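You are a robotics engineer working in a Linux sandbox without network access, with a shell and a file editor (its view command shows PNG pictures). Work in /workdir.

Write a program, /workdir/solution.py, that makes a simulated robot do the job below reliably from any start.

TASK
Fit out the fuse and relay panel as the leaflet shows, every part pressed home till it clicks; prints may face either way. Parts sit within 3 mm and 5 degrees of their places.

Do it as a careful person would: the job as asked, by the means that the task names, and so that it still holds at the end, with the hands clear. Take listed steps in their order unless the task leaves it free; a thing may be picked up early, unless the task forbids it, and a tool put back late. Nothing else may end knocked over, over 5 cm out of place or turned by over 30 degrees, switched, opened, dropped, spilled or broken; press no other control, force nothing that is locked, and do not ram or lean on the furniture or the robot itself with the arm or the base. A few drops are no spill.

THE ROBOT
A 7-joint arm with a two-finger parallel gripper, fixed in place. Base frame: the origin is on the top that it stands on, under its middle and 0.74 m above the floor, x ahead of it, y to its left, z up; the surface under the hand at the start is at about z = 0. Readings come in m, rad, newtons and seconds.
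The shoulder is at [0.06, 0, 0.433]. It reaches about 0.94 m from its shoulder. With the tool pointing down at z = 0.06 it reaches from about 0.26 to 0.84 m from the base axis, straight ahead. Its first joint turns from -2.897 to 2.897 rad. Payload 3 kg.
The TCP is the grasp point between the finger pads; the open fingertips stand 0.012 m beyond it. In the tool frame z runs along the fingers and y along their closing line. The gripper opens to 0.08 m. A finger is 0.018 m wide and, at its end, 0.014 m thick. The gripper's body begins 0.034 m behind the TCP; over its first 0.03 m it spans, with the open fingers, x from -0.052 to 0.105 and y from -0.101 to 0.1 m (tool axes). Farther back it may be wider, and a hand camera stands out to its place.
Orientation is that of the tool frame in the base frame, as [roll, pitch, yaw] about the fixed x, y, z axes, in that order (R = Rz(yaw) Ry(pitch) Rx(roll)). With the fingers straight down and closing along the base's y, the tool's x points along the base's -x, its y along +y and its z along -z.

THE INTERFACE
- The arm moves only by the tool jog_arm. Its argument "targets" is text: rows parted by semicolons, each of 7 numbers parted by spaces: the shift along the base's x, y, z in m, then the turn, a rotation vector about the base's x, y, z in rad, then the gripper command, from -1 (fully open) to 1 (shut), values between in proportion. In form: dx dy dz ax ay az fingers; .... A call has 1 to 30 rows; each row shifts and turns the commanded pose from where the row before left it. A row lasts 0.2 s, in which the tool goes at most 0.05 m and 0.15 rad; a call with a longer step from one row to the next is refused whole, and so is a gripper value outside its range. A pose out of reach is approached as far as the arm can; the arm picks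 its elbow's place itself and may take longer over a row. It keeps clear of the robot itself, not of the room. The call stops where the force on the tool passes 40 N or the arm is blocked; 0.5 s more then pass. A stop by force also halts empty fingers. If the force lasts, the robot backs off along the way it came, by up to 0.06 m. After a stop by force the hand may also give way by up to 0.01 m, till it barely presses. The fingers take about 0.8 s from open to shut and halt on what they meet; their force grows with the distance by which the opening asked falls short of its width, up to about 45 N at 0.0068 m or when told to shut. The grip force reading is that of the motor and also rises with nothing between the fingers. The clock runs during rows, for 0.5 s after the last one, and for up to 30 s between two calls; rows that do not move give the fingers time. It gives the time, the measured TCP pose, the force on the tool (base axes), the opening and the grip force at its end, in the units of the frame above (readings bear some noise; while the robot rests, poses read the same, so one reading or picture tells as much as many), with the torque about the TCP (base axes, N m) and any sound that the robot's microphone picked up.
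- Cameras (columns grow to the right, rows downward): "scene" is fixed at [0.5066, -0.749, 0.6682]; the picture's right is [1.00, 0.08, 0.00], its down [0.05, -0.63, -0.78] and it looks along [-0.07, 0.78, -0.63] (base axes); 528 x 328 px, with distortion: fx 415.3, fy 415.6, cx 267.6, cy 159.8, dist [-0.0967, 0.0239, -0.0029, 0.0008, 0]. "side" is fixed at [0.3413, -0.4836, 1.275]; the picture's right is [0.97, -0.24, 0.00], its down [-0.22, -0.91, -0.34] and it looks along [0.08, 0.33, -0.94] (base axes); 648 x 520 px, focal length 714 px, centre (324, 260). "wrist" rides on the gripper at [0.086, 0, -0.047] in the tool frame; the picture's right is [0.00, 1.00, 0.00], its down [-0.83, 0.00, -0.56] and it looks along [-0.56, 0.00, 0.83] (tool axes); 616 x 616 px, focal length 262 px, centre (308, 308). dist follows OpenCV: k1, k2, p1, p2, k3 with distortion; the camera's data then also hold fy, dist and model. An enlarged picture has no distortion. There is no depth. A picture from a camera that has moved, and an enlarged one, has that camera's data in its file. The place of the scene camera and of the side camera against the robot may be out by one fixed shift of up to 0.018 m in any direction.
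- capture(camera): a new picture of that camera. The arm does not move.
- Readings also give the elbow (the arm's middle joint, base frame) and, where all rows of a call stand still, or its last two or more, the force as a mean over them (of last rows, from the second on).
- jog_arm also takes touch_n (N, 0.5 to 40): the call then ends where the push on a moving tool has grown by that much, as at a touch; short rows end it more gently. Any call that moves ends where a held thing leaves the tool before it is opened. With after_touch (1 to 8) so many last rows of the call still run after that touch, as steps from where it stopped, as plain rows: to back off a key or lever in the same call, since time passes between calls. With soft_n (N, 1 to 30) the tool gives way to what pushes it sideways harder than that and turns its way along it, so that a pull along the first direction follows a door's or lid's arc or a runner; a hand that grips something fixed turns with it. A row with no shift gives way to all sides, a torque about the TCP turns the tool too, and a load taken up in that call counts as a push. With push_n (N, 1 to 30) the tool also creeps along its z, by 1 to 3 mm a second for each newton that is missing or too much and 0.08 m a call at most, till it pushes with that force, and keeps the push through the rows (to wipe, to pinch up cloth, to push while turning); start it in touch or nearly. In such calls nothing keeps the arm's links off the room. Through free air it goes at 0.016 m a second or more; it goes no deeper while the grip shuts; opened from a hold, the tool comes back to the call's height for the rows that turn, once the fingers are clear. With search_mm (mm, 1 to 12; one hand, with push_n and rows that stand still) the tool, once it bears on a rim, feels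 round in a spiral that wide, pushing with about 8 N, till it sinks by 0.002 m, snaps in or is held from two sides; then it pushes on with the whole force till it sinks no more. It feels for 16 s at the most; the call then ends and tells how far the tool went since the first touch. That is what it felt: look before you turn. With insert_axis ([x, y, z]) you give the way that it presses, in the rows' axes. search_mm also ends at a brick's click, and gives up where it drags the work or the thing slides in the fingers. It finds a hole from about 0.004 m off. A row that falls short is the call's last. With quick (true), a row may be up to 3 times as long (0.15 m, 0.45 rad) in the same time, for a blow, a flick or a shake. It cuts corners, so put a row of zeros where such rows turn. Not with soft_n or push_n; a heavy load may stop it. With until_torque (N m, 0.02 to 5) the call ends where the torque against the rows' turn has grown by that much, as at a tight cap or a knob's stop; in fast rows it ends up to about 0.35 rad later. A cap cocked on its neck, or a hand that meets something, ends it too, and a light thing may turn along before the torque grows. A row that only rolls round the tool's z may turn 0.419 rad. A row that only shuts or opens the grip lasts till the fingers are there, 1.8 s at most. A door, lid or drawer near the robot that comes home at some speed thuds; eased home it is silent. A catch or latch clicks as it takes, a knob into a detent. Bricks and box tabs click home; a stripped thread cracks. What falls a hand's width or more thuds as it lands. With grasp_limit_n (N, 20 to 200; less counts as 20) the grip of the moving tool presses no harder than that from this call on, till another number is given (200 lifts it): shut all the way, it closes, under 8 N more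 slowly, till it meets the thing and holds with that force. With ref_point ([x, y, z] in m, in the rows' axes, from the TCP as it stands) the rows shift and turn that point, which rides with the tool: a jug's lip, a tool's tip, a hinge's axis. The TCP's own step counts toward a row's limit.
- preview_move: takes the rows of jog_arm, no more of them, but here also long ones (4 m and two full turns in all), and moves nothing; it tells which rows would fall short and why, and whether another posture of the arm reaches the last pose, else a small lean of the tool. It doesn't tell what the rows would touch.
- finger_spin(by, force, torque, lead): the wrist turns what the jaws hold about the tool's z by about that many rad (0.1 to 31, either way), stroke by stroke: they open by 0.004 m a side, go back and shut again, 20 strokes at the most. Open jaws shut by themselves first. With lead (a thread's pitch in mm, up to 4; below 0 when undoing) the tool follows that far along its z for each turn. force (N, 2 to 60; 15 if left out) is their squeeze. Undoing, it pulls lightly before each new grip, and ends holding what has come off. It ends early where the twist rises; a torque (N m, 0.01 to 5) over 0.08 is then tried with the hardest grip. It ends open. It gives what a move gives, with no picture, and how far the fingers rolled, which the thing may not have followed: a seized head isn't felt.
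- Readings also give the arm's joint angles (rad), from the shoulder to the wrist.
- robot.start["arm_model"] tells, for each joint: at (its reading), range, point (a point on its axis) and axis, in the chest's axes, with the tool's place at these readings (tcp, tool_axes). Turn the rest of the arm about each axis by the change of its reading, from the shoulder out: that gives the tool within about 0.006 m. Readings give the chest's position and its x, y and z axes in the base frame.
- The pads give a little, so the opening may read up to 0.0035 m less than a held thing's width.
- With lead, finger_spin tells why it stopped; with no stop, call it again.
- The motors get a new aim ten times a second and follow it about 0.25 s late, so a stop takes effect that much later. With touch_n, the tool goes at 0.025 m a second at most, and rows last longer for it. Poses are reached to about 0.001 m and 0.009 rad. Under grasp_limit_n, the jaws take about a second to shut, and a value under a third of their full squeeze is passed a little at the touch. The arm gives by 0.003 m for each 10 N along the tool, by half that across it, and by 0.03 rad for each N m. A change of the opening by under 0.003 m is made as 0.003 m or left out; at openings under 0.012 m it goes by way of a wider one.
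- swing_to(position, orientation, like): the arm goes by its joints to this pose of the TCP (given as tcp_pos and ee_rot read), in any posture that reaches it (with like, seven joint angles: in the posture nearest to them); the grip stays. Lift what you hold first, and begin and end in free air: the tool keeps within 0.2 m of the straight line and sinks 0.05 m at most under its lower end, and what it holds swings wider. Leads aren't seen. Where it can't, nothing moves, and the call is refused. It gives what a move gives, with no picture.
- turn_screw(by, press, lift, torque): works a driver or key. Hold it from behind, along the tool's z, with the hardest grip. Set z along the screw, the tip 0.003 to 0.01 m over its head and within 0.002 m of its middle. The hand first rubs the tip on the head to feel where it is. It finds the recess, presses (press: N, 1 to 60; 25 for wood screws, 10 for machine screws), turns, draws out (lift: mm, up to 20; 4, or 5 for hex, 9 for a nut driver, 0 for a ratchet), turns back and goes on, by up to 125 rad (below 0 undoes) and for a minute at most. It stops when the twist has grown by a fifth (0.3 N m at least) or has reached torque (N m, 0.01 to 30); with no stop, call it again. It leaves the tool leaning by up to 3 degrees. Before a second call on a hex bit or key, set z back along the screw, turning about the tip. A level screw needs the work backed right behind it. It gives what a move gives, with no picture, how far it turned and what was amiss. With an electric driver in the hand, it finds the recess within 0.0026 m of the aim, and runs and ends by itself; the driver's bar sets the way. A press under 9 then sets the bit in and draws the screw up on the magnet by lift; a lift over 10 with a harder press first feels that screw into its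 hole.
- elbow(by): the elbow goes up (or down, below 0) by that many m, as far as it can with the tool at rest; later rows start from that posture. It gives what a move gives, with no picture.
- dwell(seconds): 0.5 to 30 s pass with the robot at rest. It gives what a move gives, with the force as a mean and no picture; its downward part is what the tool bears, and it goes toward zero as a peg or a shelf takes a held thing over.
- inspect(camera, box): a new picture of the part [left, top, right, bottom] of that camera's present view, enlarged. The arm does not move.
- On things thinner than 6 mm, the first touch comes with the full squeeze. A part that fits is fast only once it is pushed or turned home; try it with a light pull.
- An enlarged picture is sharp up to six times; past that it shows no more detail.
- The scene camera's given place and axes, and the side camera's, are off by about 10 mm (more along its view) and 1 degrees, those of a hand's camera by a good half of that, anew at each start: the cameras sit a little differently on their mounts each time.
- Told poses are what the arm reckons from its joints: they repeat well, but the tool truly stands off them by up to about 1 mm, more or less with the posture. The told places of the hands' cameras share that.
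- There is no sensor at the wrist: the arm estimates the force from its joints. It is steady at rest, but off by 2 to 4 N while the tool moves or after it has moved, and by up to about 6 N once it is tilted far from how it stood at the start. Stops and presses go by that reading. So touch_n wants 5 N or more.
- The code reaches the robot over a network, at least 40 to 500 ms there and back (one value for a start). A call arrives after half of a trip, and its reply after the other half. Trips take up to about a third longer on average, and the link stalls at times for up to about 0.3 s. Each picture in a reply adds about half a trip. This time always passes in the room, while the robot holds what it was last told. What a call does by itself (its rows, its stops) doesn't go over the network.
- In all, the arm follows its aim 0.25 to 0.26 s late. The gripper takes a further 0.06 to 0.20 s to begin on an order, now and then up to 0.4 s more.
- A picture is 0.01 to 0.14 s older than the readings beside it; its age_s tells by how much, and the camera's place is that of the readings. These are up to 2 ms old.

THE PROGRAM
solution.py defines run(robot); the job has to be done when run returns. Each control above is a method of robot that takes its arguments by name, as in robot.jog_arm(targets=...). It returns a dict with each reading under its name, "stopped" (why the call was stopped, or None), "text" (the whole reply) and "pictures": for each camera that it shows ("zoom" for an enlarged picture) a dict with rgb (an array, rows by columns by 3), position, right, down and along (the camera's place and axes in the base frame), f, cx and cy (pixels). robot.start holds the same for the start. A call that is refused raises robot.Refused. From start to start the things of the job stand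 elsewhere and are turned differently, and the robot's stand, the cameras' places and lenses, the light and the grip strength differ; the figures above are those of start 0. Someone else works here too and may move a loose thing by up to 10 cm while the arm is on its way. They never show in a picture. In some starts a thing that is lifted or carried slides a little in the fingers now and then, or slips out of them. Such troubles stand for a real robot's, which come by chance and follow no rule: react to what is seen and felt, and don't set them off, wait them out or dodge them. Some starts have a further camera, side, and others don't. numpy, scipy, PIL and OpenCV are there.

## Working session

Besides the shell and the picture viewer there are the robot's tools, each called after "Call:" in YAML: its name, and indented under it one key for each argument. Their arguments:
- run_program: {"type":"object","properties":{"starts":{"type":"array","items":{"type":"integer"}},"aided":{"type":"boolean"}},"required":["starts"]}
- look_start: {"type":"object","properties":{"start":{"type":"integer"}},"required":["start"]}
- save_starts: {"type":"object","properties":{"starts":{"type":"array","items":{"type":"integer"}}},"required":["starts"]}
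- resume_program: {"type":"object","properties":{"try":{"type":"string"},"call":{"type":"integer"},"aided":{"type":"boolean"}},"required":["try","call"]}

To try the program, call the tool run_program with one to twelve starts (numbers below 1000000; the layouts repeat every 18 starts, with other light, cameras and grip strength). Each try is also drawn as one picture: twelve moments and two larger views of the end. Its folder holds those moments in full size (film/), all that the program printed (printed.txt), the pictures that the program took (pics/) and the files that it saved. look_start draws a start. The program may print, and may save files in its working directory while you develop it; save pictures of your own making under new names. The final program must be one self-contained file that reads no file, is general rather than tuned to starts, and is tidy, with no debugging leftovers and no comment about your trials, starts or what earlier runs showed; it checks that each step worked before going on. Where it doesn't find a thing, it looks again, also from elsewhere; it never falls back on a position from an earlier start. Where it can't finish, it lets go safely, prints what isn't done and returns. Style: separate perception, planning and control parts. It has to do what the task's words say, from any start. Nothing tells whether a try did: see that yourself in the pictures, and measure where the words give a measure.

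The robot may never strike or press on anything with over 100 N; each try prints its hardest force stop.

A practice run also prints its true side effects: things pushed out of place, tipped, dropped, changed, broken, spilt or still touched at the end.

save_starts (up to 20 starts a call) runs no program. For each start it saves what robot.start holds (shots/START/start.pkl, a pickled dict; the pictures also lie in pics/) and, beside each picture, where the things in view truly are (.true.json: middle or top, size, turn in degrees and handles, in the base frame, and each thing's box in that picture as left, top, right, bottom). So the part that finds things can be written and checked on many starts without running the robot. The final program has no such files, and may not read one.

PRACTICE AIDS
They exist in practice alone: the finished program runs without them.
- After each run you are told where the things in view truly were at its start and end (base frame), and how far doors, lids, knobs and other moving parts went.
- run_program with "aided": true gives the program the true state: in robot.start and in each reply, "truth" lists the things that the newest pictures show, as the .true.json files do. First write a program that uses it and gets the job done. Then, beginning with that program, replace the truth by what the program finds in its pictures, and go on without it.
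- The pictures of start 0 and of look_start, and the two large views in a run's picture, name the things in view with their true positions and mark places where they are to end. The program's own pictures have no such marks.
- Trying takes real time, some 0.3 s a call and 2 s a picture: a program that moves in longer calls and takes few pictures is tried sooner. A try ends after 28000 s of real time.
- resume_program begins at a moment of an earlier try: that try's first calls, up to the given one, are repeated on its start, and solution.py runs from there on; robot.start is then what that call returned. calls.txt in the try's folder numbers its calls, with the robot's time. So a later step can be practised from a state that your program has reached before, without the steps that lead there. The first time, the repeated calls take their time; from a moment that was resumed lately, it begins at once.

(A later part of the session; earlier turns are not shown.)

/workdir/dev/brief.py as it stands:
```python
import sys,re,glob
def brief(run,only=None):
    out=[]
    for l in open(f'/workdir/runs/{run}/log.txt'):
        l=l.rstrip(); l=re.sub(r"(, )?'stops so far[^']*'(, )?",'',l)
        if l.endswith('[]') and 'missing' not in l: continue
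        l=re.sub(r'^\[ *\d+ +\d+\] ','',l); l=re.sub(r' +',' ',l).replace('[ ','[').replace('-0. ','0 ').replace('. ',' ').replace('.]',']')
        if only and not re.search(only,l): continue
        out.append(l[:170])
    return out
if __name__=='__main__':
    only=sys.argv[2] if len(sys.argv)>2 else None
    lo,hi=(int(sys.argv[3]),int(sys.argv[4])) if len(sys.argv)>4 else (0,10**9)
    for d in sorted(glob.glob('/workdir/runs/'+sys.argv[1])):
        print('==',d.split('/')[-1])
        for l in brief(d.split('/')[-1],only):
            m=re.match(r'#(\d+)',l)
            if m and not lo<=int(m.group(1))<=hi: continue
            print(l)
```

Call:
run_program:
  starts: [1041,1049,1051,1054,1058,1059,1060,1061,1062,1063]

```text
start 1041: the program ran to its end; ended at 1665 s after 1010 calls; force stops 0; side effects: none; picture: runs/043_start1041/film.png
truly, at the start (base frame, m): five amp fuse middle [0.632, 0.588, 0.01], turned -161.0 degrees; ten amp fuse middle [0.789, 0.365, 0.002], turned -70.0 degrees; twenty amp fuse middle [0.322, 0.332, 0.002], turned -103.0 degrees; fifteen amp fuse middle [0.7, 0.394, 0.002], turned 169.0 degrees; seven and a half amp fuse middle [0.373, 0.407, 0.002], turned 2.0 degrees; thirty amp fuse middle [0.634, 0.456, 0.002], turned -170.0 degrees; starter relay middle [0.439, 0.166, 0.015], turned -16.0 degrees; lamp relay middle [0.407, 0.128, 0.01], turned 18.0 degrees; flasher unit middle [0.306, 0.124, 0.018], turned -47.0 degrees; ignition unit middle [0.225, 0.28, 0.016], turned -45.0 degrees; diode block middle [0.375, 0.32, 0.007], turned -159.0 degrees; test port bung middle [0.591, 0.271, 0.008], turned 49.0 degrees; fuse cover middle [0.58, 0.516, 0.018], turned -156.0 degrees; relay parts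 board middle [0.24, 0.176, 0.01], turned -137.0 degrees; leaflet middle [0.624, 0.032, 0.133], turned -133.0 degrees; fuse parts board middle [0.561, 0.557, 0.009], turned -156.0 degrees
truly, at the end (base frame, m): five amp fuse middle [0.516, 0.365, 0.04], turned 45.0 degrees; ten amp fuse middle [0.502, 0.352, 0.039], turned 45.0 degrees; twenty amp fuse middle [0.489, 0.338, 0.04], turned 45.0 degrees; fifteen amp fuse middle [0.476, 0.324, 0.04], turned -135.0 degrees; seven and a half amp fuse middle [0.463, 0.311, 0.04], turned -135.0 degrees; thirty amp fuse middle [0.45, 0.297, 0.04], turned -135.0 degrees; starter relay middle [0.552, 0.328, 0.044], turned -134.0 degrees; lamp relay middle [0.525, 0.302, 0.044], turned 45.0 degrees; flasher unit middle [0.496, 0.273, 0.047], turned 45.0 degrees; ignition unit middle [0.459, 0.235, 0.051], turned -136.0 degrees; diode block middle [0.43, 0.274, 0.043], turned -136.0 degrees; test port bung middle [0.411, 0.255, 0.037], turned -153.0 degrees; fuse cover middle [0.483, 0.331, 0.044], turned -135.0 degrees; leaflet middle [0.624, 0.032, 0.133], turned -133.0 degrees; relay parts board middle [0.24, 0.176, 0.01], turned -137.0 degrees; fuse parts board middle [0.561, 0.557, 0.009], turned -156.0 degrees
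Every part is pressed home.

start 1049: the program ran to its end; ended at 2199 s after 1236 calls; force stops 3, the hardest at 40 N; side effects: none; picture: runs/043_start1049/film.png
truly, at the start (base frame, m): five amp fuse middle [0.417, 0.107, 0.002], turned -93.0 degrees; ten amp fuse middle [0.353, 0.153, 0.002], turned 63.0 degrees; twenty amp fuse middle [0.286, 0.344, 0.002], turned -125.0 degrees; fifteen amp fuse middle [0.211, 0.356, 0.002], turned -163.0 degrees; seven and a half amp fuse middle [0.341, 0.207, 0.01], turned -125.0 degrees; thirty amp fuse middle [0.152, 0.121, 0.002], turned 180.0 degrees; starter relay middle [0.586, 0.24, 0.012], turned 63.0 degrees; lamp relay middle [0.552, 0.365, 0.01], turned -145.0 degrees; flasher unit middle [0.604, 0.133, 0.013], turned 2.0 degrees; ignition unit middle [0.439, 0.149, 0.011], turned -172.0 degrees; diode block middle [0.776, 0.423, 0.007], turned 153.0 degrees; test port bung middle [0.672, 0.356, 0.009], turned -112.0 degrees; fuse cover middle [0.351, 0.022, 0.01], turned 23.0 degrees
truly, at the end (base frame, m): five amp fuse middle [0.377, 0.256, 0.039], turned 180.0 degrees; ten amp fuse middle [0.396, 0.257, 0.04], turned 180.0 degrees; twenty amp fuse middle [0.415, 0.257, 0.04], turned 180.0 degrees; fifteen amp fuse middle [0.434, 0.258, 0.039], turned 0.0 degrees; seven and a half amp fuse middle [0.453, 0.258, 0.039], turned 0.0 degrees; thirty amp fuse middle [0.472, 0.257, 0.04], turned 0.0 degrees; starter relay middle [0.379, 0.308, 0.044], turned 180.0 degrees; lamp relay middle [0.417, 0.308, 0.044], turned 180.0 degrees; flasher unit middle [0.456, 0.308, 0.047], turned 0.0 degrees; ignition unit middle [0.509, 0.308, 0.051], turned -180.0 degrees; diode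 block middle [0.502, 0.26, 0.043], turned 179.0 degrees; test port bung middle [0.529, 0.26, 0.036], turned -20.0 degrees; fuse cover middle [0.425, 0.257, 0.044], turned 0.0 degrees; relay parts board middle [0.69, 0.25, 0.01], turned 0.0 degrees; leaflet middle [0.323, 0.516, 0.133], turned -5.0 degrees; fuse parts board middle [0.21, 0.25, 0.009], turned 0.0 degrees
Every part is pressed home.

start 1051: the program ran to its end; ended at 1404 s after 878 calls; force stops 2, the hardest at 40 N; side effects: none; picture: runs/043_start1051/film.png
truly, at the start (base frame, m): five amp fuse middle [0.526, 0.414, 0.002], turned -141.0 degrees; ten amp fuse middle [0.433, 0.178, 0.002], turned 3.0 degrees; twenty amp fuse middle [0.148, 0.227, 0.002], turned 147.0 degrees; fifteen amp fuse middle [0.382, 0.093, 0.002], turned -152.0 degrees; seven and a half amp fuse middle [0.31, 0.286, 0.01], turned 37.0 degrees; thirty amp fuse middle [0.234, 0.462, 0.002], turned -136.0 degrees; starter relay middle [0.704, 0.115, 0.014], turned -176.0 degrees; lamp relay middle [0.574, 0.415, 0.01], turned -177.0 degrees; flasher unit middle [0.75, 0.419, 0.013], turned 97.0 degrees; ignition unit middle [0.744, 0.343, 0.023], turned -98.0 degrees; diode block middle [0.858, 0.237, 0.013], turned 66.0 degrees; test port bung middle [0.814, 0.364, 0.009], turned -122.0 degrees; fuse cover middle [0.386, 0.467, 0.01], turned 173.0 degrees; fuse parts board middle [0.271, 0.302, 0.009], turned 1.0 degrees
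truly, at the end (base frame, m): five amp fuse middle [0.427, 0.308, 0.04], turned 180.0 degrees; ten amp fuse middle [0.446, 0.307, 0.04], turned 180.0 degrees; twenty amp fuse middle [0.465, 0.307, 0.04], turned 180.0 degrees; fifteen amp fuse middle [0.484, 0.308, 0.04], turned 0.0 degrees; seven and a half amp fuse middle [0.503, 0.307, 0.04], turned 0.0 degrees; thirty amp fuse middle [0.522, 0.307, 0.04], turned 0.0 degrees; starter relay middle [0.429, 0.358, 0.044], turned -180.0 degrees; lamp relay middle [0.466, 0.358, 0.044], turned 0.0 degrees; flasher unit middle [0.506, 0.358, 0.047], turned 0.0 degrees; ignition unit middle [0.559, 0.358, 0.051], turned -180.0 degrees; diode block middle [0.552, 0.31, 0.043], turned 179.0 degrees; test port bung middle [0.579, 0.31, 0.037], turned 93.0 degrees; fuse cover middle [0.475, 0.307, 0.044], turned -180.0 degrees; leaflet middle [0.451, 0.618, 0.133], turned 0.0 degrees; fuse parts board middle [0.271, 0.302, 0.009], turned 1.0 degrees; relay parts board middle [0.762, 0.221, 0.01], turned 31.0 degrees
Every part is pressed home.

start 1054: the program ran to its end; ended at 1616 s after 822 calls; force stops 2, the hardest at 40 N; side effects: none; picture: runs/043_start1054/film.png
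truly, at the start (base frame, m): five amp fuse middle [0.536, 0.254, 0.002], turned -152.0 degrees; ten amp fuse middle [0.392, 0.333, 0.01], turned -79.0 degrees; twenty amp fuse middle [0.246, 0.301, 0.01], turned -157.0 degrees; fifteen amp fuse middle [0.304, 0.372, 0.002], turned -147.0 degrees; seven and a half amp fuse middle [0.294, 0.317, 0.01], turned -37.0 degrees; thirty amp fuse middle [0.469, 0.4, 0.006], turned 88.0 degrees; starter relay middle [0.684, 0.286, 0.01], turned 38.0 degrees; lamp relay middle [0.82, 0.181, 0.018], turned -142.0 degrees; flasher unit middle [0.882, 0.161, 0.021], turned -36.0 degrees; ignition unit middle [0.464, 0.209, 0.011], turned 75.0 degrees; diode block middle [0.74, 0.385, 0.007], turned -111.0 degrees; test port bung middle [0.564, 0.444, 0.009], turned 75.0 degrees; fuse cover middle [0.59, 0.164, 0.01], turned -127.0 degrees; fuse parts board middle [0.318, 0.272, 0.009], turned 0.0 degrees; freeze spray can middle [0.05, 0.66, 0.103], turned 8.0 degrees; leaflet middle [0.549, 0.603, 0.133], turned 6.0 degrees
truly, at the end (base frame, m): five amp fuse middle [0.477, 0.308, 0.039], turned -180.0 degrees; ten amp fuse middle [0.496, 0.307, 0.04], turned -180.0 degrees; twenty amp fuse middle [0.515, 0.308, 0.04], turned -180.0 degrees; fifteen amp fuse middle [0.534, 0.308, 0.039], turned 0.0 degrees; seven and a half amp fuse middle [0.553, 0.307, 0.04], turned 0.0 degrees; thirty amp fuse middle [0.572, 0.308, 0.039], turned 0.0 degrees; starter relay middle [0.478, 0.358, 0.044], turned 180.0 degrees; lamp relay middle [0.517, 0.358, 0.044], turned 0.0 degrees; flasher unit middle [0.556, 0.358, 0.047], turned 0.0 degrees; ignition unit middle [0.609, 0.358, 0.051], turned 180.0 degrees; diode block middle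 [0.602, 0.31, 0.043], turned 179.0 degrees; test port bung middle [0.629, 0.31, 0.037], turned -19.0 degrees; fuse cover middle [0.524, 0.307, 0.044], turned 180.0 degrees; relay parts board middle [0.795, 0.211, 0.01], turned 5.0 degrees; leaflet middle [0.549, 0.603, 0.133], turned 6.0 degrees; fuse parts board middle [0.318, 0.273, 0.009], turned 0.0 degrees
Every part is pressed home.

start 1058: the program ran to its end; ended at 1553 s after 885 calls; force stops 1, the hardest at 40 N; side effects: none; picture: runs/043_start1058/film.png
truly, at the start (base frame, m): five amp fuse middle [0.285, -0.185, 0.01], turned 16.0 degrees; ten amp fuse middle [0.221, -0.071, 0.01], turned -123.0 degrees; twenty amp fuse middle [0.397, -0.53, 0.002], turned 13.0 degrees; fifteen amp fuse middle [0.189, -0.398, 0.002], turned -89.0 degrees; seven and a half amp fuse middle [0.163, -0.432, 0.002], turned -175.0 degrees; thirty amp fuse middle [0.256, -0.262, 0.002], turned -83.0 degrees; starter relay middle [0.309, -0.632, 0.018], turned 167.0 degrees; lamp relay middle [0.327, -0.275, 0.014], turned -53.0 degrees; flasher unit middle [0.388, -0.591, 0.013], turned 149.0 degrees; ignition unit middle [0.132, -0.707, 0.011], turned -150.0 degrees; diode block middle [0.442, -0.645, 0.007], turned 112.0 degrees; test port bung middle [0.241, -0.699, 0.017], turned 4.0 degrees; fuse cover middle [0.131, -0.311, 0.01], turned 169.0 degrees; leaflet middle [0.553, -0.374, 0.133], turned -86.0 degrees; fuse parts board middle [0.214, -0.137, 0.009], turned -66.0 degrees
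truly, at the end (base frame, m): five amp fuse middle [0.257, -0.327, 0.04], turned 90.0 degrees; ten amp fuse middle [0.258, -0.346, 0.039], turned 90.0 degrees; twenty amp fuse middle [0.257, -0.365, 0.04], turned 90.0 degrees; fifteen amp fuse middle [0.257, -0.384, 0.04], turned -90.0 degrees; seven and a half amp fuse middle [0.257, -0.403, 0.04], turned -90.0 degrees; thirty amp fuse middle [0.257, -0.422, 0.04], turned -90.0 degrees; starter relay middle [0.308, -0.328, 0.044], turned 90.0 degrees; lamp relay middle [0.308, -0.366, 0.044], turned -90.0 degrees; flasher unit middle [0.308, -0.406, 0.047], turned -90.0 degrees; ignition unit middle [0.308, -0.459, 0.051], turned 90.0 degrees; diode block middle [0.26, -0.452, 0.043], turned 91.0 degrees; test port bung middle [0.26, -0.479, 0.036], turned -107.0 degrees; fuse cover middle [0.257, -0.374, 0.044], turned 90.0 degrees; leaflet middle [0.553, -0.374, 0.133], turned -86.0 degrees; relay parts board middle [0.25, -0.64, 0.01], turned -90.0 degrees; fuse parts board middle [0.214, -0.137, 0.009], turned -66.0 degrees
Every part is pressed home.

start 1059: the program ran to its end; ended at 1364 s after 869 calls; force stops 0; side effects: none; picture: runs/043_start1059/film.png
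truly, at the start (base frame, m): five amp fuse middle [0.632, 0.588, 0.01], turned -161.0 degrees; ten amp fuse middle [0.789, 0.365, 0.002], turned -70.0 degrees; twenty amp fuse middle [0.322, 0.332, 0.002], turned -103.0 degrees; fifteen amp fuse middle [0.7, 0.394, 0.002], turned 169.0 degrees; seven and a half amp fuse middle [0.373, 0.407, 0.002], turned 2.0 degrees; thirty amp fuse middle [0.634, 0.455, 0.002], turned -170.0 degrees; starter relay middle [0.439, 0.166, 0.015], turned -16.0 degrees; lamp relay middle [0.407, 0.128, 0.01], turned 18.0 degrees; flasher unit middle [0.306, 0.124, 0.018], turned -47.0 degrees; ignition unit middle [0.225, 0.28, 0.016], turned -45.0 degrees; diode block middle [0.375, 0.32, 0.007], turned -159.0 degrees; test port bung middle [0.591, 0.271, 0.008], turned 49.0 degrees; fuse cover middle [0.58, 0.516, 0.018], turned -156.0 degrees; leaflet middle [0.624, 0.032, 0.133], turned -133.0 degrees; relay parts board middle [0.24, 0.176, 0.01], turned -137.0 degrees
truly, at the end (base frame, m): five amp fuse middle [0.516, 0.365, 0.04], turned 45.0 degrees; ten amp fuse middle [0.503, 0.351, 0.04], turned 45.0 degrees; twenty amp fuse middle [0.49, 0.338, 0.04], turned 45.0 degrees; fifteen amp fuse middle [0.476, 0.324, 0.039], turned -135.0 degrees; seven and a half amp fuse middle [0.462, 0.311, 0.04], turned -135.0 degrees; thirty amp fuse middle [0.449, 0.298, 0.04], turned -135.0 degrees; starter relay middle [0.552, 0.328, 0.044], turned -135.0 degrees; lamp relay middle [0.525, 0.302, 0.044], turned 45.0 degrees; flasher unit middle [0.496, 0.273, 0.047], turned 45.0 degrees; ignition unit middle [0.459, 0.235, 0.051], turned -135.0 degrees; diode block middle [0.43, 0.274, 0.043], turned 45.0 degrees; test port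 bung middle [0.411, 0.255, 0.036], turned -154.0 degrees; fuse cover middle [0.483, 0.331, 0.044], turned -135.0 degrees; leaflet middle [0.624, 0.032, 0.133], turned -133.0 degrees; relay parts board middle [0.24, 0.176, 0.01], turned -137.0 degrees; fuse parts board middle [0.561, 0.557, 0.009], turned -156.0 degrees
Every part is pressed home.

start 1060: the program ran to its end; ended at 1440 s after 911 calls; force stops 0; side effects: none; picture: runs/043_start1060/film.png
truly, at the start (base frame, m): five amp fuse middle [0.437, 0.051, 0.002], turned -26.0 degrees; ten amp fuse middle [0.308, 0.111, 0.002], turned -158.0 degrees; twenty amp fuse middle [0.574, 0.034, 0.002], turned -20.0 degrees; fifteen amp fuse middle [0.286, 0.21, 0.01], turned -2.0 degrees; seven and a half amp fuse middle [0.203, 0.155, 0.002], turned 110.0 degrees; thirty amp fuse middle [0.264, 0.296, 0.01], turned -132.0 degrees; starter relay middle [0.78, 0.274, 0.01], turned -107.0 degrees; lamp relay middle [0.872, 0.199, 0.01], turned 87.0 degrees; flasher unit middle [0.864, 0.248, 0.013], turned 6.0 degrees; ignition unit middle [0.647, 0.278, 0.011], turned 139.0 degrees; diode block middle [0.645, -0.007, 0.007], turned -86.0 degrees; test port bung middle [0.493, 0.019, 0.009], turned 14.0 degrees; fuse cover middle [0.218, 0.391, 0.015], turned 69.0 degrees; fuse parts board middle [0.252, 0.266, 0.009], turned -6.0 degrees; leaflet middle [0.633, 0.445, 0.133], turned 0.0 degrees; freeze spray can middle [0.0, 0.51, 0.103], turned 8.0 degrees
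truly, at the end (base frame, m): five amp fuse middle [0.427, 0.158, 0.04], turned -180.0 degrees; ten amp fuse middle [0.446, 0.157, 0.04], turned -180.0 degrees; twenty amp fuse middle [0.465, 0.157, 0.04], turned -180.0 degrees; fifteen amp fuse middle [0.484, 0.158, 0.04], turned 0.0 degrees; seven and a half amp fuse middle [0.503, 0.157, 0.04], turned 0.0 degrees; thirty amp fuse middle [0.522, 0.158, 0.04], turned 0.0 degrees; starter relay middle [0.428, 0.208, 0.044], turned -180.0 degrees; lamp relay middle [0.466, 0.208, 0.044], turned 180.0 degrees; flasher unit middle [0.506, 0.208, 0.047], turned 0.0 degrees; ignition unit middle [0.559, 0.208, 0.051], turned 180.0 degrees; diode block middle [0.552, 0.16, 0.043], turned -180.0 degrees; test port bung middle [0.579, 0.16, 0.037], turned -64.0 degrees; fuse cover middle [0.475, 0.157, 0.044], turned 0.0 degrees; relay parts board middle [0.74, 0.15, 0.01], turned 0.0 degrees; leaflet middle [0.633, 0.445, 0.133], turned 0.0 degrees; fuse parts board middle [0.252, 0.266, 0.009], turned -6.0 degrees
Every part is pressed home.

start 1061: the program ran to its end; ended at 1332 s after 812 calls; force stops 0; side effects: none; picture: runs/043_start1061/film.png
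truly, at the start (base frame, m): five amp fuse middle [0.083, 0.374, 0.002], turned -76.0 degrees; ten amp fuse middle [0.296, 0.171, 0.002], turned -166.0 degrees; twenty amp fuse middle [0.407, 0.4, 0.002], turned 114.0 degrees; fifteen amp fuse middle [0.249, 0.193, 0.002], turned -149.0 degrees; seven and a half amp fuse middle [0.298, 0.198, 0.002], turned 81.0 degrees; thirty amp fuse middle [-0.019, 0.257, 0.002], turned -8.0 degrees; starter relay middle [0.441, 0.202, 0.012], turned -32.0 degrees; lamp relay middle [0.728, 0.264, 0.01], turned -38.0 degrees; flasher unit middle [0.374, 0.175, 0.013], turned -59.0 degrees; ignition unit middle [0.57, 0.117, 0.011], turned -36.0 degrees; diode block middle [0.365, 0.012, 0.007], turned -83.0 degrees; test port bung middle [0.658, 0.142, 0.009], turned -31.0 degrees; fuse cover middle [0.206, 0.375, 0.014], turned 74.0 degrees; leaflet middle [0.368, 0.56, 0.133], turned -1.0 degrees; fuse parts board middle [0.11, 0.25, 0.009], turned 0.0 degrees
truly, at the end (base frame, m): five amp fuse middle [0.277, 0.257, 0.04], turned 180.0 degrees; ten amp fuse middle [0.296, 0.258, 0.039], turned 180.0 degrees; twenty amp fuse middle [0.315, 0.257, 0.04], turned 180.0 degrees; fifteen amp fuse middle [0.334, 0.257, 0.04], turned 0.0 degrees; seven and a half amp fuse middle [0.353, 0.257, 0.04], turned 0.0 degrees; thirty amp fuse middle [0.372, 0.258, 0.039], turned 0.0 degrees; starter relay middle [0.278, 0.308, 0.044], turned 0.0 degrees; lamp relay middle [0.317, 0.308, 0.044], turned 0.0 degrees; flasher unit middle [0.356, 0.308, 0.047], turned 0.0 degrees; ignition unit middle [0.409, 0.308, 0.051], turned 180.0 degrees; diode block middle [0.402, 0.26, 0.043], turned -179.0 degrees; test port bung middle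 [0.429, 0.26, 0.036], turned -41.0 degrees; fuse cover middle [0.325, 0.257, 0.044], turned 0.0 degrees; relay parts board middle [0.59, 0.25, 0.01], turned 0.0 degrees; leaflet middle [0.368, 0.56, 0.133], turned -1.0 degrees; fuse parts board middle [0.11, 0.25, 0.009], turned 0.0 degrees
Every part is pressed home.

start 1062: the program ran to its end; ended at 2778 s after 1686 calls; force stops 2, the hardest at 40 N; side effects: none; picture: runs/043_start1062/film.png
truly, at the start (base frame, m): five amp fuse middle [0.329, 0.08, 0.01], turned -148.0 degrees; ten amp fuse middle [0.342, -0.192, 0.002], turned -68.0 degrees; twenty amp fuse middle [0.421, -0.141, 0.002], turned -166.0 degrees; fifteen amp fuse middle [0.556, -0.157, 0.01], turned 66.0 degrees; seven and a half amp fuse middle [0.325, -0.041, 0.002], turned 162.0 degrees; thirty amp fuse middle [0.346, 0.025, 0.01], turned 56.0 degrees; starter relay middle [0.469, -0.155, 0.01], turned 57.0 degrees; lamp relay middle [0.694, -0.126, 0.01], turned -146.0 degrees; flasher unit middle [0.574, 0.013, 0.013], turned 63.0 degrees; ignition unit middle [0.719, -0.157, 0.015], turned 36.0 degrees; diode block middle [0.779, -0.089, 0.007], turned -49.0 degrees; test port bung middle [0.554, -0.268, 0.009], turned 1.0 degrees; fuse cover middle [0.406, 0.129, 0.018], turned 121.0 degrees; leaflet middle [0.654, 0.191, 0.133], turned -52.0 degrees; fuse parts board middle [0.354, 0.116, 0.009], turned -56.0 degrees; freeze spray can middle [0.396, 0.537, 0.103], turned -37.0 degrees
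truly, at the end (base frame, m): five amp fuse middle [0.448, -0.014, 0.04], turned -45.0 degrees; ten amp fuse middle [0.462, -0.027, 0.039], turned 135.0 degrees; twenty amp fuse middle [0.476, -0.04, 0.039], turned 135.0 degrees; fifteen amp fuse middle [0.489, -0.054, 0.04], turned -45.0 degrees; seven and a half amp fuse middle [0.502, -0.068, 0.04], turned -45.0 degrees; thirty amp fuse middle [0.516, -0.081, 0.04], turned -45.0 degrees; starter relay middle [0.485, 0.021, 0.044], turned -46.0 degrees; lamp relay middle [0.512, -0.006, 0.044], turned 135.0 degrees; flasher unit middle [0.54, -0.034, 0.047], turned -45.0 degrees; ignition unit middle [0.578, -0.071, 0.051], turned 135.0 degrees; diode block middle [0.539, -0.1, 0.043], turned 137.0 degrees; test port bung middle [0.558, -0.12, 0.037], turned -63.0 degrees; fuse cover middle [0.482, -0.048, 0.044], turned 135.0 degrees; relay parts board middle [0.671, -0.238, 0.01], turned -42.0 degrees; leaflet middle [0.654, 0.191, 0.133], turned -52.0 degrees; fuse parts board middle [0.354, 0.116, 0.009], turned -56.0 degrees
The 5 A fuse is left out for now: there is no room to take the 5 A fuse.
Every part is pressed home.

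start 1063: the program ran to its end; ended at 1435 s after 885 calls; force stops 0; side effects: none; picture: runs/043_start1063/film.png
truly, at the start (base frame, m): five amp fuse middle [0.084, 0.333, 0.01], turned 122.0 degrees; ten amp fuse middle [0.174, 0.435, 0.002], turned 30.0 degrees; twenty amp fuse middle [0.129, 0.295, 0.01], turned -25.0 degrees; fifteen amp fuse middle [0.091, 0.453, 0.002], turned 32.0 degrees; seven and a half amp fuse middle [0.242, 0.116, 0.002], turned -99.0 degrees; thirty amp fuse middle [0.407, 0.179, 0.002], turned 153.0 degrees; starter relay middle [0.59, 0.304, 0.012], turned 34.0 degrees; lamp relay middle [0.278, 0.399, 0.01], turned 128.0 degrees; flasher unit middle [0.606, 0.405, 0.013], turned 173.0 degrees; ignition unit middle [0.526, 0.416, 0.011], turned 162.0 degrees; diode block middle [0.53, 0.344, 0.007], turned -17.0 degrees; test port bung middle [0.657, 0.328, 0.009], turned 48.0 degrees; fuse cover middle [0.391, 0.448, 0.01], turned -133.0 degrees; relay parts board middle [0.602, 0.21, 0.01], turned 22.0 degrees; fuse parts board middle [0.16, 0.3, 0.009], turned 0.0 degrees
truly, at the end (base frame, m): five amp fuse middle [0.327, 0.307, 0.04], turned 180.0 degrees; ten amp fuse middle [0.346, 0.307, 0.04], turned 180.0 degrees; twenty amp fuse middle [0.365, 0.307, 0.04], turned 180.0 degrees; fifteen amp fuse middle [0.384, 0.308, 0.039], turned 0.0 degrees; seven and a half amp fuse middle [0.403, 0.308, 0.039], turned 0.0 degrees; thirty amp fuse middle [0.422, 0.308, 0.039], turned 0.0 degrees; starter relay middle [0.329, 0.358, 0.044], turned 0.0 degrees; lamp relay middle [0.367, 0.358, 0.044], turned 180.0 degrees; flasher unit middle [0.406, 0.358, 0.047], turned 0.0 degrees;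 ignition unit middle [0.459, 0.358, 0.051], turned 180.0 degrees; diode block middle [0.452, 0.31, 0.043], turned -178.0 degrees; test port bung middle [0.479, 0.31, 0.036], turned -129.0 degrees; fuse cover middle [0.375, 0.307, 0.044], turned -180.0 degrees; relay parts board middle [0.602, 0.21, 0.01], turned 22.0 degrees; leaflet middle [0.403, 0.617, 0.133], turned 0.0 degrees; fuse parts board middle [0.16, 0.3, 0.009], turned 0.0 degrees
Every part is pressed home.
```

```bash
cd /workdir/dev; python3 brief.py '043*' 'FETCH|SIDESTEP|ASTRAY|pop' | cut -c1-120 | uniq -f1 | head -40; python3 brief.py '043_start1062' '^(?!.*review)' 165 420 | cut -c1-150 | head -56; python3 brief.py '043_start1062' ' 5 A' 420 2000 | cut -c1-150 | tail -9
```

```text
== 043_start1041
== 043_start1049
== 043_start1051
== 043_start1054
== 043_start1058
== 043_start1059
== 043_start1060
== 043_start1061
== 043_start1062
#254 FETCH 5 A fuse False
== 043_start1063
== 043_start1062
#168 examine 5 A fuse True 0.78 [-223.6 -37.4 10.3] [0 1 0.04]
#168 take 5 A fuse move cost 3.9 lean 2->2 closing [0 0 -1] [-0.4 11.1 3 ]
#173 sight 0.82 [-0.5 0 0 ] 0.7
#174 down 1.2 [0.3 0.8 0.7 0.1 0.1 0.1]
#176 took 17.9 of 19.0
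#183 set down [150 -200 2.3]
#191 examine 5 A fuse False 0.03 [150 -200 2.3] [0 1 0.04]
#229 stock 2 missing [] off []
#242 examine 5 A fuse True 0.43 [47.3 60.6 20.7] [0 0 1]
#242 slide 5 A fuse lean 15 [-30 40 0]
#246 sight TROUBLE the 5 A fuse is not where it was
#254 examine 5 A fuse True 0.41 [45.7 59.1 20.2] [0 0.19 0.98]
#254 FETCH 5 A fuse False
#254 make_ready TROUBLE there is no room to take the 5 A fuse
#261 examine 5 A fuse True 0.48 [47.9 59 21.5] [-0.01 0.21 0.98]
#261 FETCH 5 A fuse False
#261 make_ready TROUBLE there is no room to take the 5 A fuse
#261 DOUBT 5 A fuse
#298 stock 2 missing [] off []
#314 examine 5 A fuse False 0.30 [-9.3 111.6 6.3] [-0.03 -0.1 0.99]
#335 examine 5 A fuse False 0.14 [179.9 87.5 5.5] [0.14 0.3 -0.94]
#349 examine 5 A fuse False 0.26 [-68.8 65.6 4.6] [-0.02 0.07 -1 ]
#365 examine 5 A fuse True 0.32 [48.6 58.7 18.2] [0.04 0.4 -0.92]
#365 FETCH 5 A fuse False
#365 make_ready TROUBLE there is no room to take the 5 A fuse
#372 examine 5 A fuse True 0.53 [48.5 56.9 21.4] [-0.04 0.22 0.97]
#372 FETCH 5 A fuse False
#372 make_ready TROUBLE there is no room to take the 5 A fuse
#388 examine 5 A fuse True 0.33 [48.3 57.9 18.4] [0.03 0.34 -0.94]
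#388 FETCH 5 A fuse False
#388 make_ready TROUBLE there is no room to take the 5 A fuse
#395 examine 5 A fuse True 0.48 [49 56.4 21.2] [0.05 0.23 -0.97]
#395 FETCH 5 A fuse False
#395 make_ready TROUBLE there is no room to take the 5 A fuse
#395 DOUBT 5 A fuse
end 1686 407656
#632 make_ready TROUBLE there is no room to take the 5 A fuse
#639 examine 5 A fuse True 0.44 [47 59.1 20.1] [0 0.2 0.98]
#639 FETCH 5 A fuse False
#639 make_ready TROUBLE there is no room to take the 5 A fuse
#1572 examine 5 A fuse False 0.06 [-9.6 111.5 6.4] [-0.04 0.33 -0.94]
#1618 examine 5 A fuse True 0.65 [-112.1 -74.5 2.3] [0 1 0.04]
#1618 take 5 A fuse FIT cost 3.0 lean 52->36 closing [1 0 -0] [0 12.8 10.5]
#1642 DONE 5 A fuse
#1650 review 20 A f 0.36 [0.5 0 2.6] 1; 10 A f 0.26 [0.4 -0.1 2.6] 4; 15 A f 0.35 [0.5 -0.1 2 ] 1; 7.5 A 0.31 [0.1 0.1 1.9] 1; 30 A f 0.27 [0.4 0 2.4]
```

```bash
cd /workdir/dev; wc -l src/*.py; grep -n "def " src/*.py | head -200
```

```text
    15 src/00_head.py
   154 src/10_geometry.py
    88 src/15_shape.py
   109 src/20_kit.py
   164 src/30_view.py
   120 src/32_scene.py
   281 src/34_fit.py
   177 src/36_survey.py
    80 src/40_bench.py
   178 src/50_arm.py
    42 src/55_views.py
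   386 src/60_holds.py
   113 src/70_driver.py
   275 src/75_looking.py
   305 src/80_handling.py
    32 src/90_job.py
  2519 total
src/10_geometry.py:9:def unit(v):
src/10_geometry.py:14:def pose(place=(0, 0, 0), axes=np.eye(3)):
src/10_geometry.py:22:def turn(vector):
src/10_geometry.py:29:def flat_pose(x, y, yaw, z=0.0):
src/10_geometry.py:33:def raised(frame, height):
src/10_geometry.py:37:def nudged(frame, step):
src/10_geometry.py:43:def apply(frame, points):
src/10_geometry.py:47:def difference(goal, frame):
src/10_geometry.py:53:def swing_between(start, end):
src/10_geometry.py:59:def off_line(points, start, end):
src/10_geometry.py:65:def heading(vector):
src/10_geometry.py:69:def wrapped(angle):
src/10_geometry.py:76:    def __init__(self, frames=(), halves=()):
src/10_geometry.py:81:    def spanning(cls, *spans):
src/10_geometry.py:86:    def __add__(self, other):
src/10_geometry.py:90:    def __getitem__(self, which):
src/10_geometry.py:93:    def __len__(self):
src/10_geometry.py:96:    def at(self, frame):
src/10_geometry.py:99:    def grown(self, margin):
src/10_geometry.py:102:    def corners(self):
src/10_geometry.py:105:    def distances(self, points):
src/10_geometry.py:111:    def near(self, place, reach):
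src/10_geometry.py:114:    def crossings(self, points, rays):
src/10_geometry.py:123:    def block(self, points, rays):
src/10_geometry.py:128:    def clearance(self, body, frames, horizon=0.03):
src/10_geometry.py:140:def box_gaps(frame_a, half_a, frame_b, half_b):
src/15_shape.py:4:    def __init__(self, body, pins=(), spacing=2 * MM):
src/15_shape.py:19:    def bearing(self, axis):
src/15_shape.py:25:    def edges(self, eye):
src/15_shape.py:48:    def edges(self, eye):
src/15_shape.py:58:def edge_points(hull, spacing):
src/15_shape.py:70:def cuboid(width, depth, low, high, x=0.0, y=0.0):
src/15_shape.py:75:def bevelled(width, depth, low, high, bevel):
src/15_shape.py:81:def blade(width, length, x, y):
src/15_shape.py:85:def turned(*rings):
src/20_kit.py:41:    def __init__(self, name, shape, hue, home, entry, proud, faintest):
src/20_kit.py:49:def block(width, depth, height, blades, bevel=1.0):
src/20_kit.py:80:def middle(shape, frame):
src/20_kit.py:84:def moved(shape, frame, move):
src/20_kit.py:89:def squared(shape, frame):
src/20_kit.py:94:def underside(shape, frame):
src/20_kit.py:98:def lowered(shape, frame, floor):
src/20_kit.py:102:def laid(shape, frame, floor):
src/30_view.py:11:    def __init__(self):
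src/30_view.py:15:    def note(self, tool, camera):
src/30_view.py:18:    def told(self):
src/30_view.py:22:    def true(self):
src/30_view.py:29:    def __init__(self, picture, mount=None):
src/30_view.py:41:    def frame(self):
src/30_view.py:45:    def eye(self):
src/30_view.py:48:    def project(self, points):
src/30_view.py:62:    def rays(self, pixels):
src/30_view.py:66:    def pixel_size(self, place):
src/30_view.py:69:    def softened(self, octave):
src/30_view.py:78:    def tones(self, pixels, softness):
src/30_view.py:85:    def hide(self, boxes):
src/30_view.py:93:    def window(self, grid):
src/30_view.py:102:    def shows(self, points, blockers):
src/30_view.py:109:    def sample(self, image, points, outside=np.nan):
src/30_view.py:114:def read(image, pixels, outside=0):
src/30_view.py:126:    def __init__(self, frame, half_x, half_y, step):
src/30_view.py:132:    def place(self, cells):
src/30_view.py:136:    def cell(self, points):
src/30_view.py:140:def blur(image, sigma):
src/30_view.py:144:def best_match(grid, evidence, pattern, reach, yaws):
src/30_view.py:162:def region(mask):
src/32_scene.py:5:def spot_panel(views):
src/32_scene.py:14:    def pattern(x, y):
src/32_scene.py:25:def label_places():
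src/32_scene.py:29:def label_halves():
src/32_scene.py:33:def ink(view, grid):
src/32_scene.py:41:def align_labels(view, panel, reach, yaws):
src/32_scene.py:47:    def pattern(x, y):
src/32_scene.py:56:def find_labels(view, panel, blockers):
src/32_scene.py:81:def label_errors(view, pixels, panel, shake):
src/32_scene.py:91:def sight_panel(view, panel, blockers):
src/32_scene.py:101:def calibrate(views, panel, mount):
src/32_scene.py:103:    def state(values):
src/32_scene.py:107:    def errors(values):
src/34_fit.py:13:    def __init__(self, hue, table):
src/34_fit.py:17:    def __call__(self, tones):
src/34_fit.py:26:    def rules_out(self, shape, frame, views):
src/34_fit.py:38:    def __call__(self, tones):
src/34_fit.py:44:def likeness_to(kind, table):
src/34_fit.py:53:    def __init__(self, table):
src/34_fit.py:56:    def __call__(self, tones):
src/34_fit.py:60:def level_tones(views, grid):
src/34_fit.py:69:def level_evidence(views, grid, likeness):
src/34_fit.py:81:def face_template(sides, yaw, step, reach):
src/34_fit.py:93:def rests(shape):
src/34_fit.py:101:def commonness(shape, frame):
src/34_fit.py:106:def face_matches(sides, likeness, views, zone, halves, level, step, count):
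src/34_fit.py:124:def rough_poses(shape, likeness, views, zone, halves, floors, step, count):
src/34_fit.py:140:def alike(shape, one, other):
src/34_fit.py:149:    def __init__(self, shape, likeness, frame, views, blockers, reach):
src/34_fit.py:179:    def search(self, spreads):
src/34_fit.py:193:    def peaks(self, expected, spread):
src/34_fit.py:203:    def polish(self, give):
src/34_fit.py:218:    def score(self, support):
src/34_fit.py:223:        def mean(among, unseen=0.0):
src/34_fit.py:234:def fit_pose(shape, likeness, frame, views, blockers, reaches, give=(5 * MM,) * 3 + (0.3,) * 3):
src/34_fit.py:254:def best(fits):
src/34_fit.py:258:def ranked(fits):
src/34_fit.py:262:def reversals(shape, frame):
src/34_fit.py:267:def locate(shape, likeness, seeds, views, blockers, credence):
src/34_fit.py:269:    def fit(frame, spin, reaches):
src/36_survey.py:9:def table_tone(views, panel):
src/36_survey.py:14:def find_leaflet(views, panel, table):
src/36_survey.py:19:    def pattern(x, y):
src/36_survey.py:30:def holder_contrast(board, frame, views, grey):
src/36_survey.py:38:def find_boards(views, panel, table):
src/36_survey.py:55:def hue_spots(kind, likeness, views, zone, halves, count):
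src/36_survey.py:69:def candidates(kind, table, views, zone, halves, fixtures, credence):
src/36_survey.py:92:def assign(options):
src/36_survey.py:105:def pinpoint(kind, table, views, guess, floor, blockers, credence):
src/36_survey.py:119:def lid_side(views, frame):
src/36_survey.py:141:def settled(kind, table, views, fit, floors, blockers):
src/36_survey.py:155:def refit(kind, table, views, frame, blockers, reaches):
src/36_survey.py:162:def sits_right(kind, table, views, home, blockers):
src/36_survey.py:171:def slide_in_hand(kind, table, view, local):
src/40_bench.py:8:    def __init__(self, panel):
src/40_bench.py:17:    def cleared(self):
src/40_bench.py:23:    def missing(self):
src/40_bench.py:26:    def on_show(self):
src/40_bench.py:31:    def place(self, x, y, z=0.0):
src/40_bench.py:34:    def home(self, kind):
src/40_bench.py:37:    def depth(self):
src/40_bench.py:41:    def screens(self):
src/40_bench.py:45:    def fixtures(self):
src/40_bench.py:48:    def credence(self, shape, frame):
src/40_bench.py:55:    def floor_under(self, kind, place):
src/40_bench.py:61:    def perches(self, kind):
src/40_bench.py:69:    def loose(self, *without):
src/40_bench.py:72:    def room(self):
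src/40_bench.py:79:    def obstacles(self, *without):
src/50_arm.py:14:def fingers(opening, shut_to=None):
src/50_arm.py:22:def steps_between(start, goal, spacing):
src/50_arm.py:27:def straight_wrist(joints):
src/50_arm.py:31:def way_through(start, goal, lures, clear):
src/50_arm.py:46:def shortened(path, clear):
src/50_arm.py:57:    def __init__(self, start):
src/50_arm.py:79:    def links(self, joints):
src/50_arm.py:88:    def tools(self, joints):
src/50_arm.py:91:    def jacobians(self, joints):
src/50_arm.py:100:    def solve(self, goals, seeds, steps=12, swivel=None):
src/50_arm.py:121:    def postures(self, goals):
src/50_arm.py:138:    def strain(self, joints):
src/50_arm.py:146:    def clearance(self, joints, obstacles):
src/50_arm.py:152:    def route(self, start, goal, hand, obstacles, margin, stray):
src/50_arm.py:157:        def gaps(joints):
src/50_arm.py:160:        def clear(a, b):
src/55_views.py:5:def best_posture(arm, goals, costs, hand, obstacles, joints_now, inertia=0.2, margin=0.02):
src/55_views.py:21:def lookouts(place, toward, distance, mount, blockers, roll=None):
src/60_holds.py:14:def lean_of(tool):
src/60_holds.py:18:def hand_at_work(opening, shut_to=None):
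src/60_holds.py:22:def grasps(shape, frame, closing, lean, step, heights):
src/60_holds.py:50:def touches(shape, frame, short):
src/60_holds.py:64:def path_lengths(free, start):
src/60_holds.py:74:def descent(lengths, end):
src/60_holds.py:87:    def __init__(self, local, tool, width, opening, goal, cost):
src/60_holds.py:95:    def __init__(self, tool, hover, joints, cost):
src/60_holds.py:100:def approaches(arm, tools, hand, obstacles, joints_now, upright=False):
src/60_holds.py:122:def lies_well(shape, frame):
src/60_holds.py:128:def releases(shape, frame, closing, floor, suits):
src/60_holds.py:150:    def __init__(self, arm, bench, joints):
src/60_holds.py:153:    def holds(self, kind, frame, as_if, closing, leans, heights, step, goals, here, there):
src/60_holds.py:176:    def reachable(self, holds, here):
src/60_holds.py:187:    def shyness(self, tool):
src/60_holds.py:192:    def fitting_holds(self, kind, frame, here):
src/60_holds.py:208:    def hemmed_in(self, kind, frame):
src/60_holds.py:212:    def fit(self, kind, fussy):
src/60_holds.py:224:    def moving_holds(self, kind, frame, here, skews):
src/60_holds.py:226:        def suits(rest):
src/60_holds.py:249:    def move(self, kind, skews):
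src/60_holds.py:258:    def sidestep(self, kind, hold):
src/60_holds.py:266:    def hindrances(self, kind):
src/60_holds.py:276:    def awkwardness(self, kind, shifts, here):
src/60_holds.py:287:    def drag(self, kind, short=False):
src/60_holds.py:316:    def stroke(self, kind):
src/60_holds.py:335:    def rake(self):
src/60_holds.py:342:    def choose_spot(self, kind, hold, here):
src/60_holds.py:378:    def press(self, kind):
src/70_driver.py:16:    def __init__(self, robot):
src/70_driver.py:25:    def note(self, reply):
src/70_driver.py:34:    def swing(self, goal, joints):
src/70_driver.py:46:    def follow(self, *legs, **options):
src/70_driver.py:60:    def glide(self, goal, step=0.025, **options):
src/70_driver.py:63:    def feel(self, near, goal, force):
src/70_driver.py:67:    def touch(self, near, goal):
src/70_driver.py:72:    def withdraw(self, way):
src/70_driver.py:78:    def search(self, millimetres):
src/70_driver.py:84:    def settle(self, goal):
src/70_driver.py:89:    def grip(self, opening, limit=200):
src/70_driver.py:95:    def look(self):
src/70_driver.py:98:    def zoom(self, place, radius):
src/70_driver.py:109:    def wrist_view(self, picture):
src/75_looking.py:14:    def __init__(self, driver, arm):
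src/75_looking.py:20:    def hand(self):
src/75_looking.py:23:    def travel(self, goal, joints, obstacles):
src/75_looking.py:47:    def visit(self, place, toward, distance, obstacles, roll=None, blockers=Boxes()):
```

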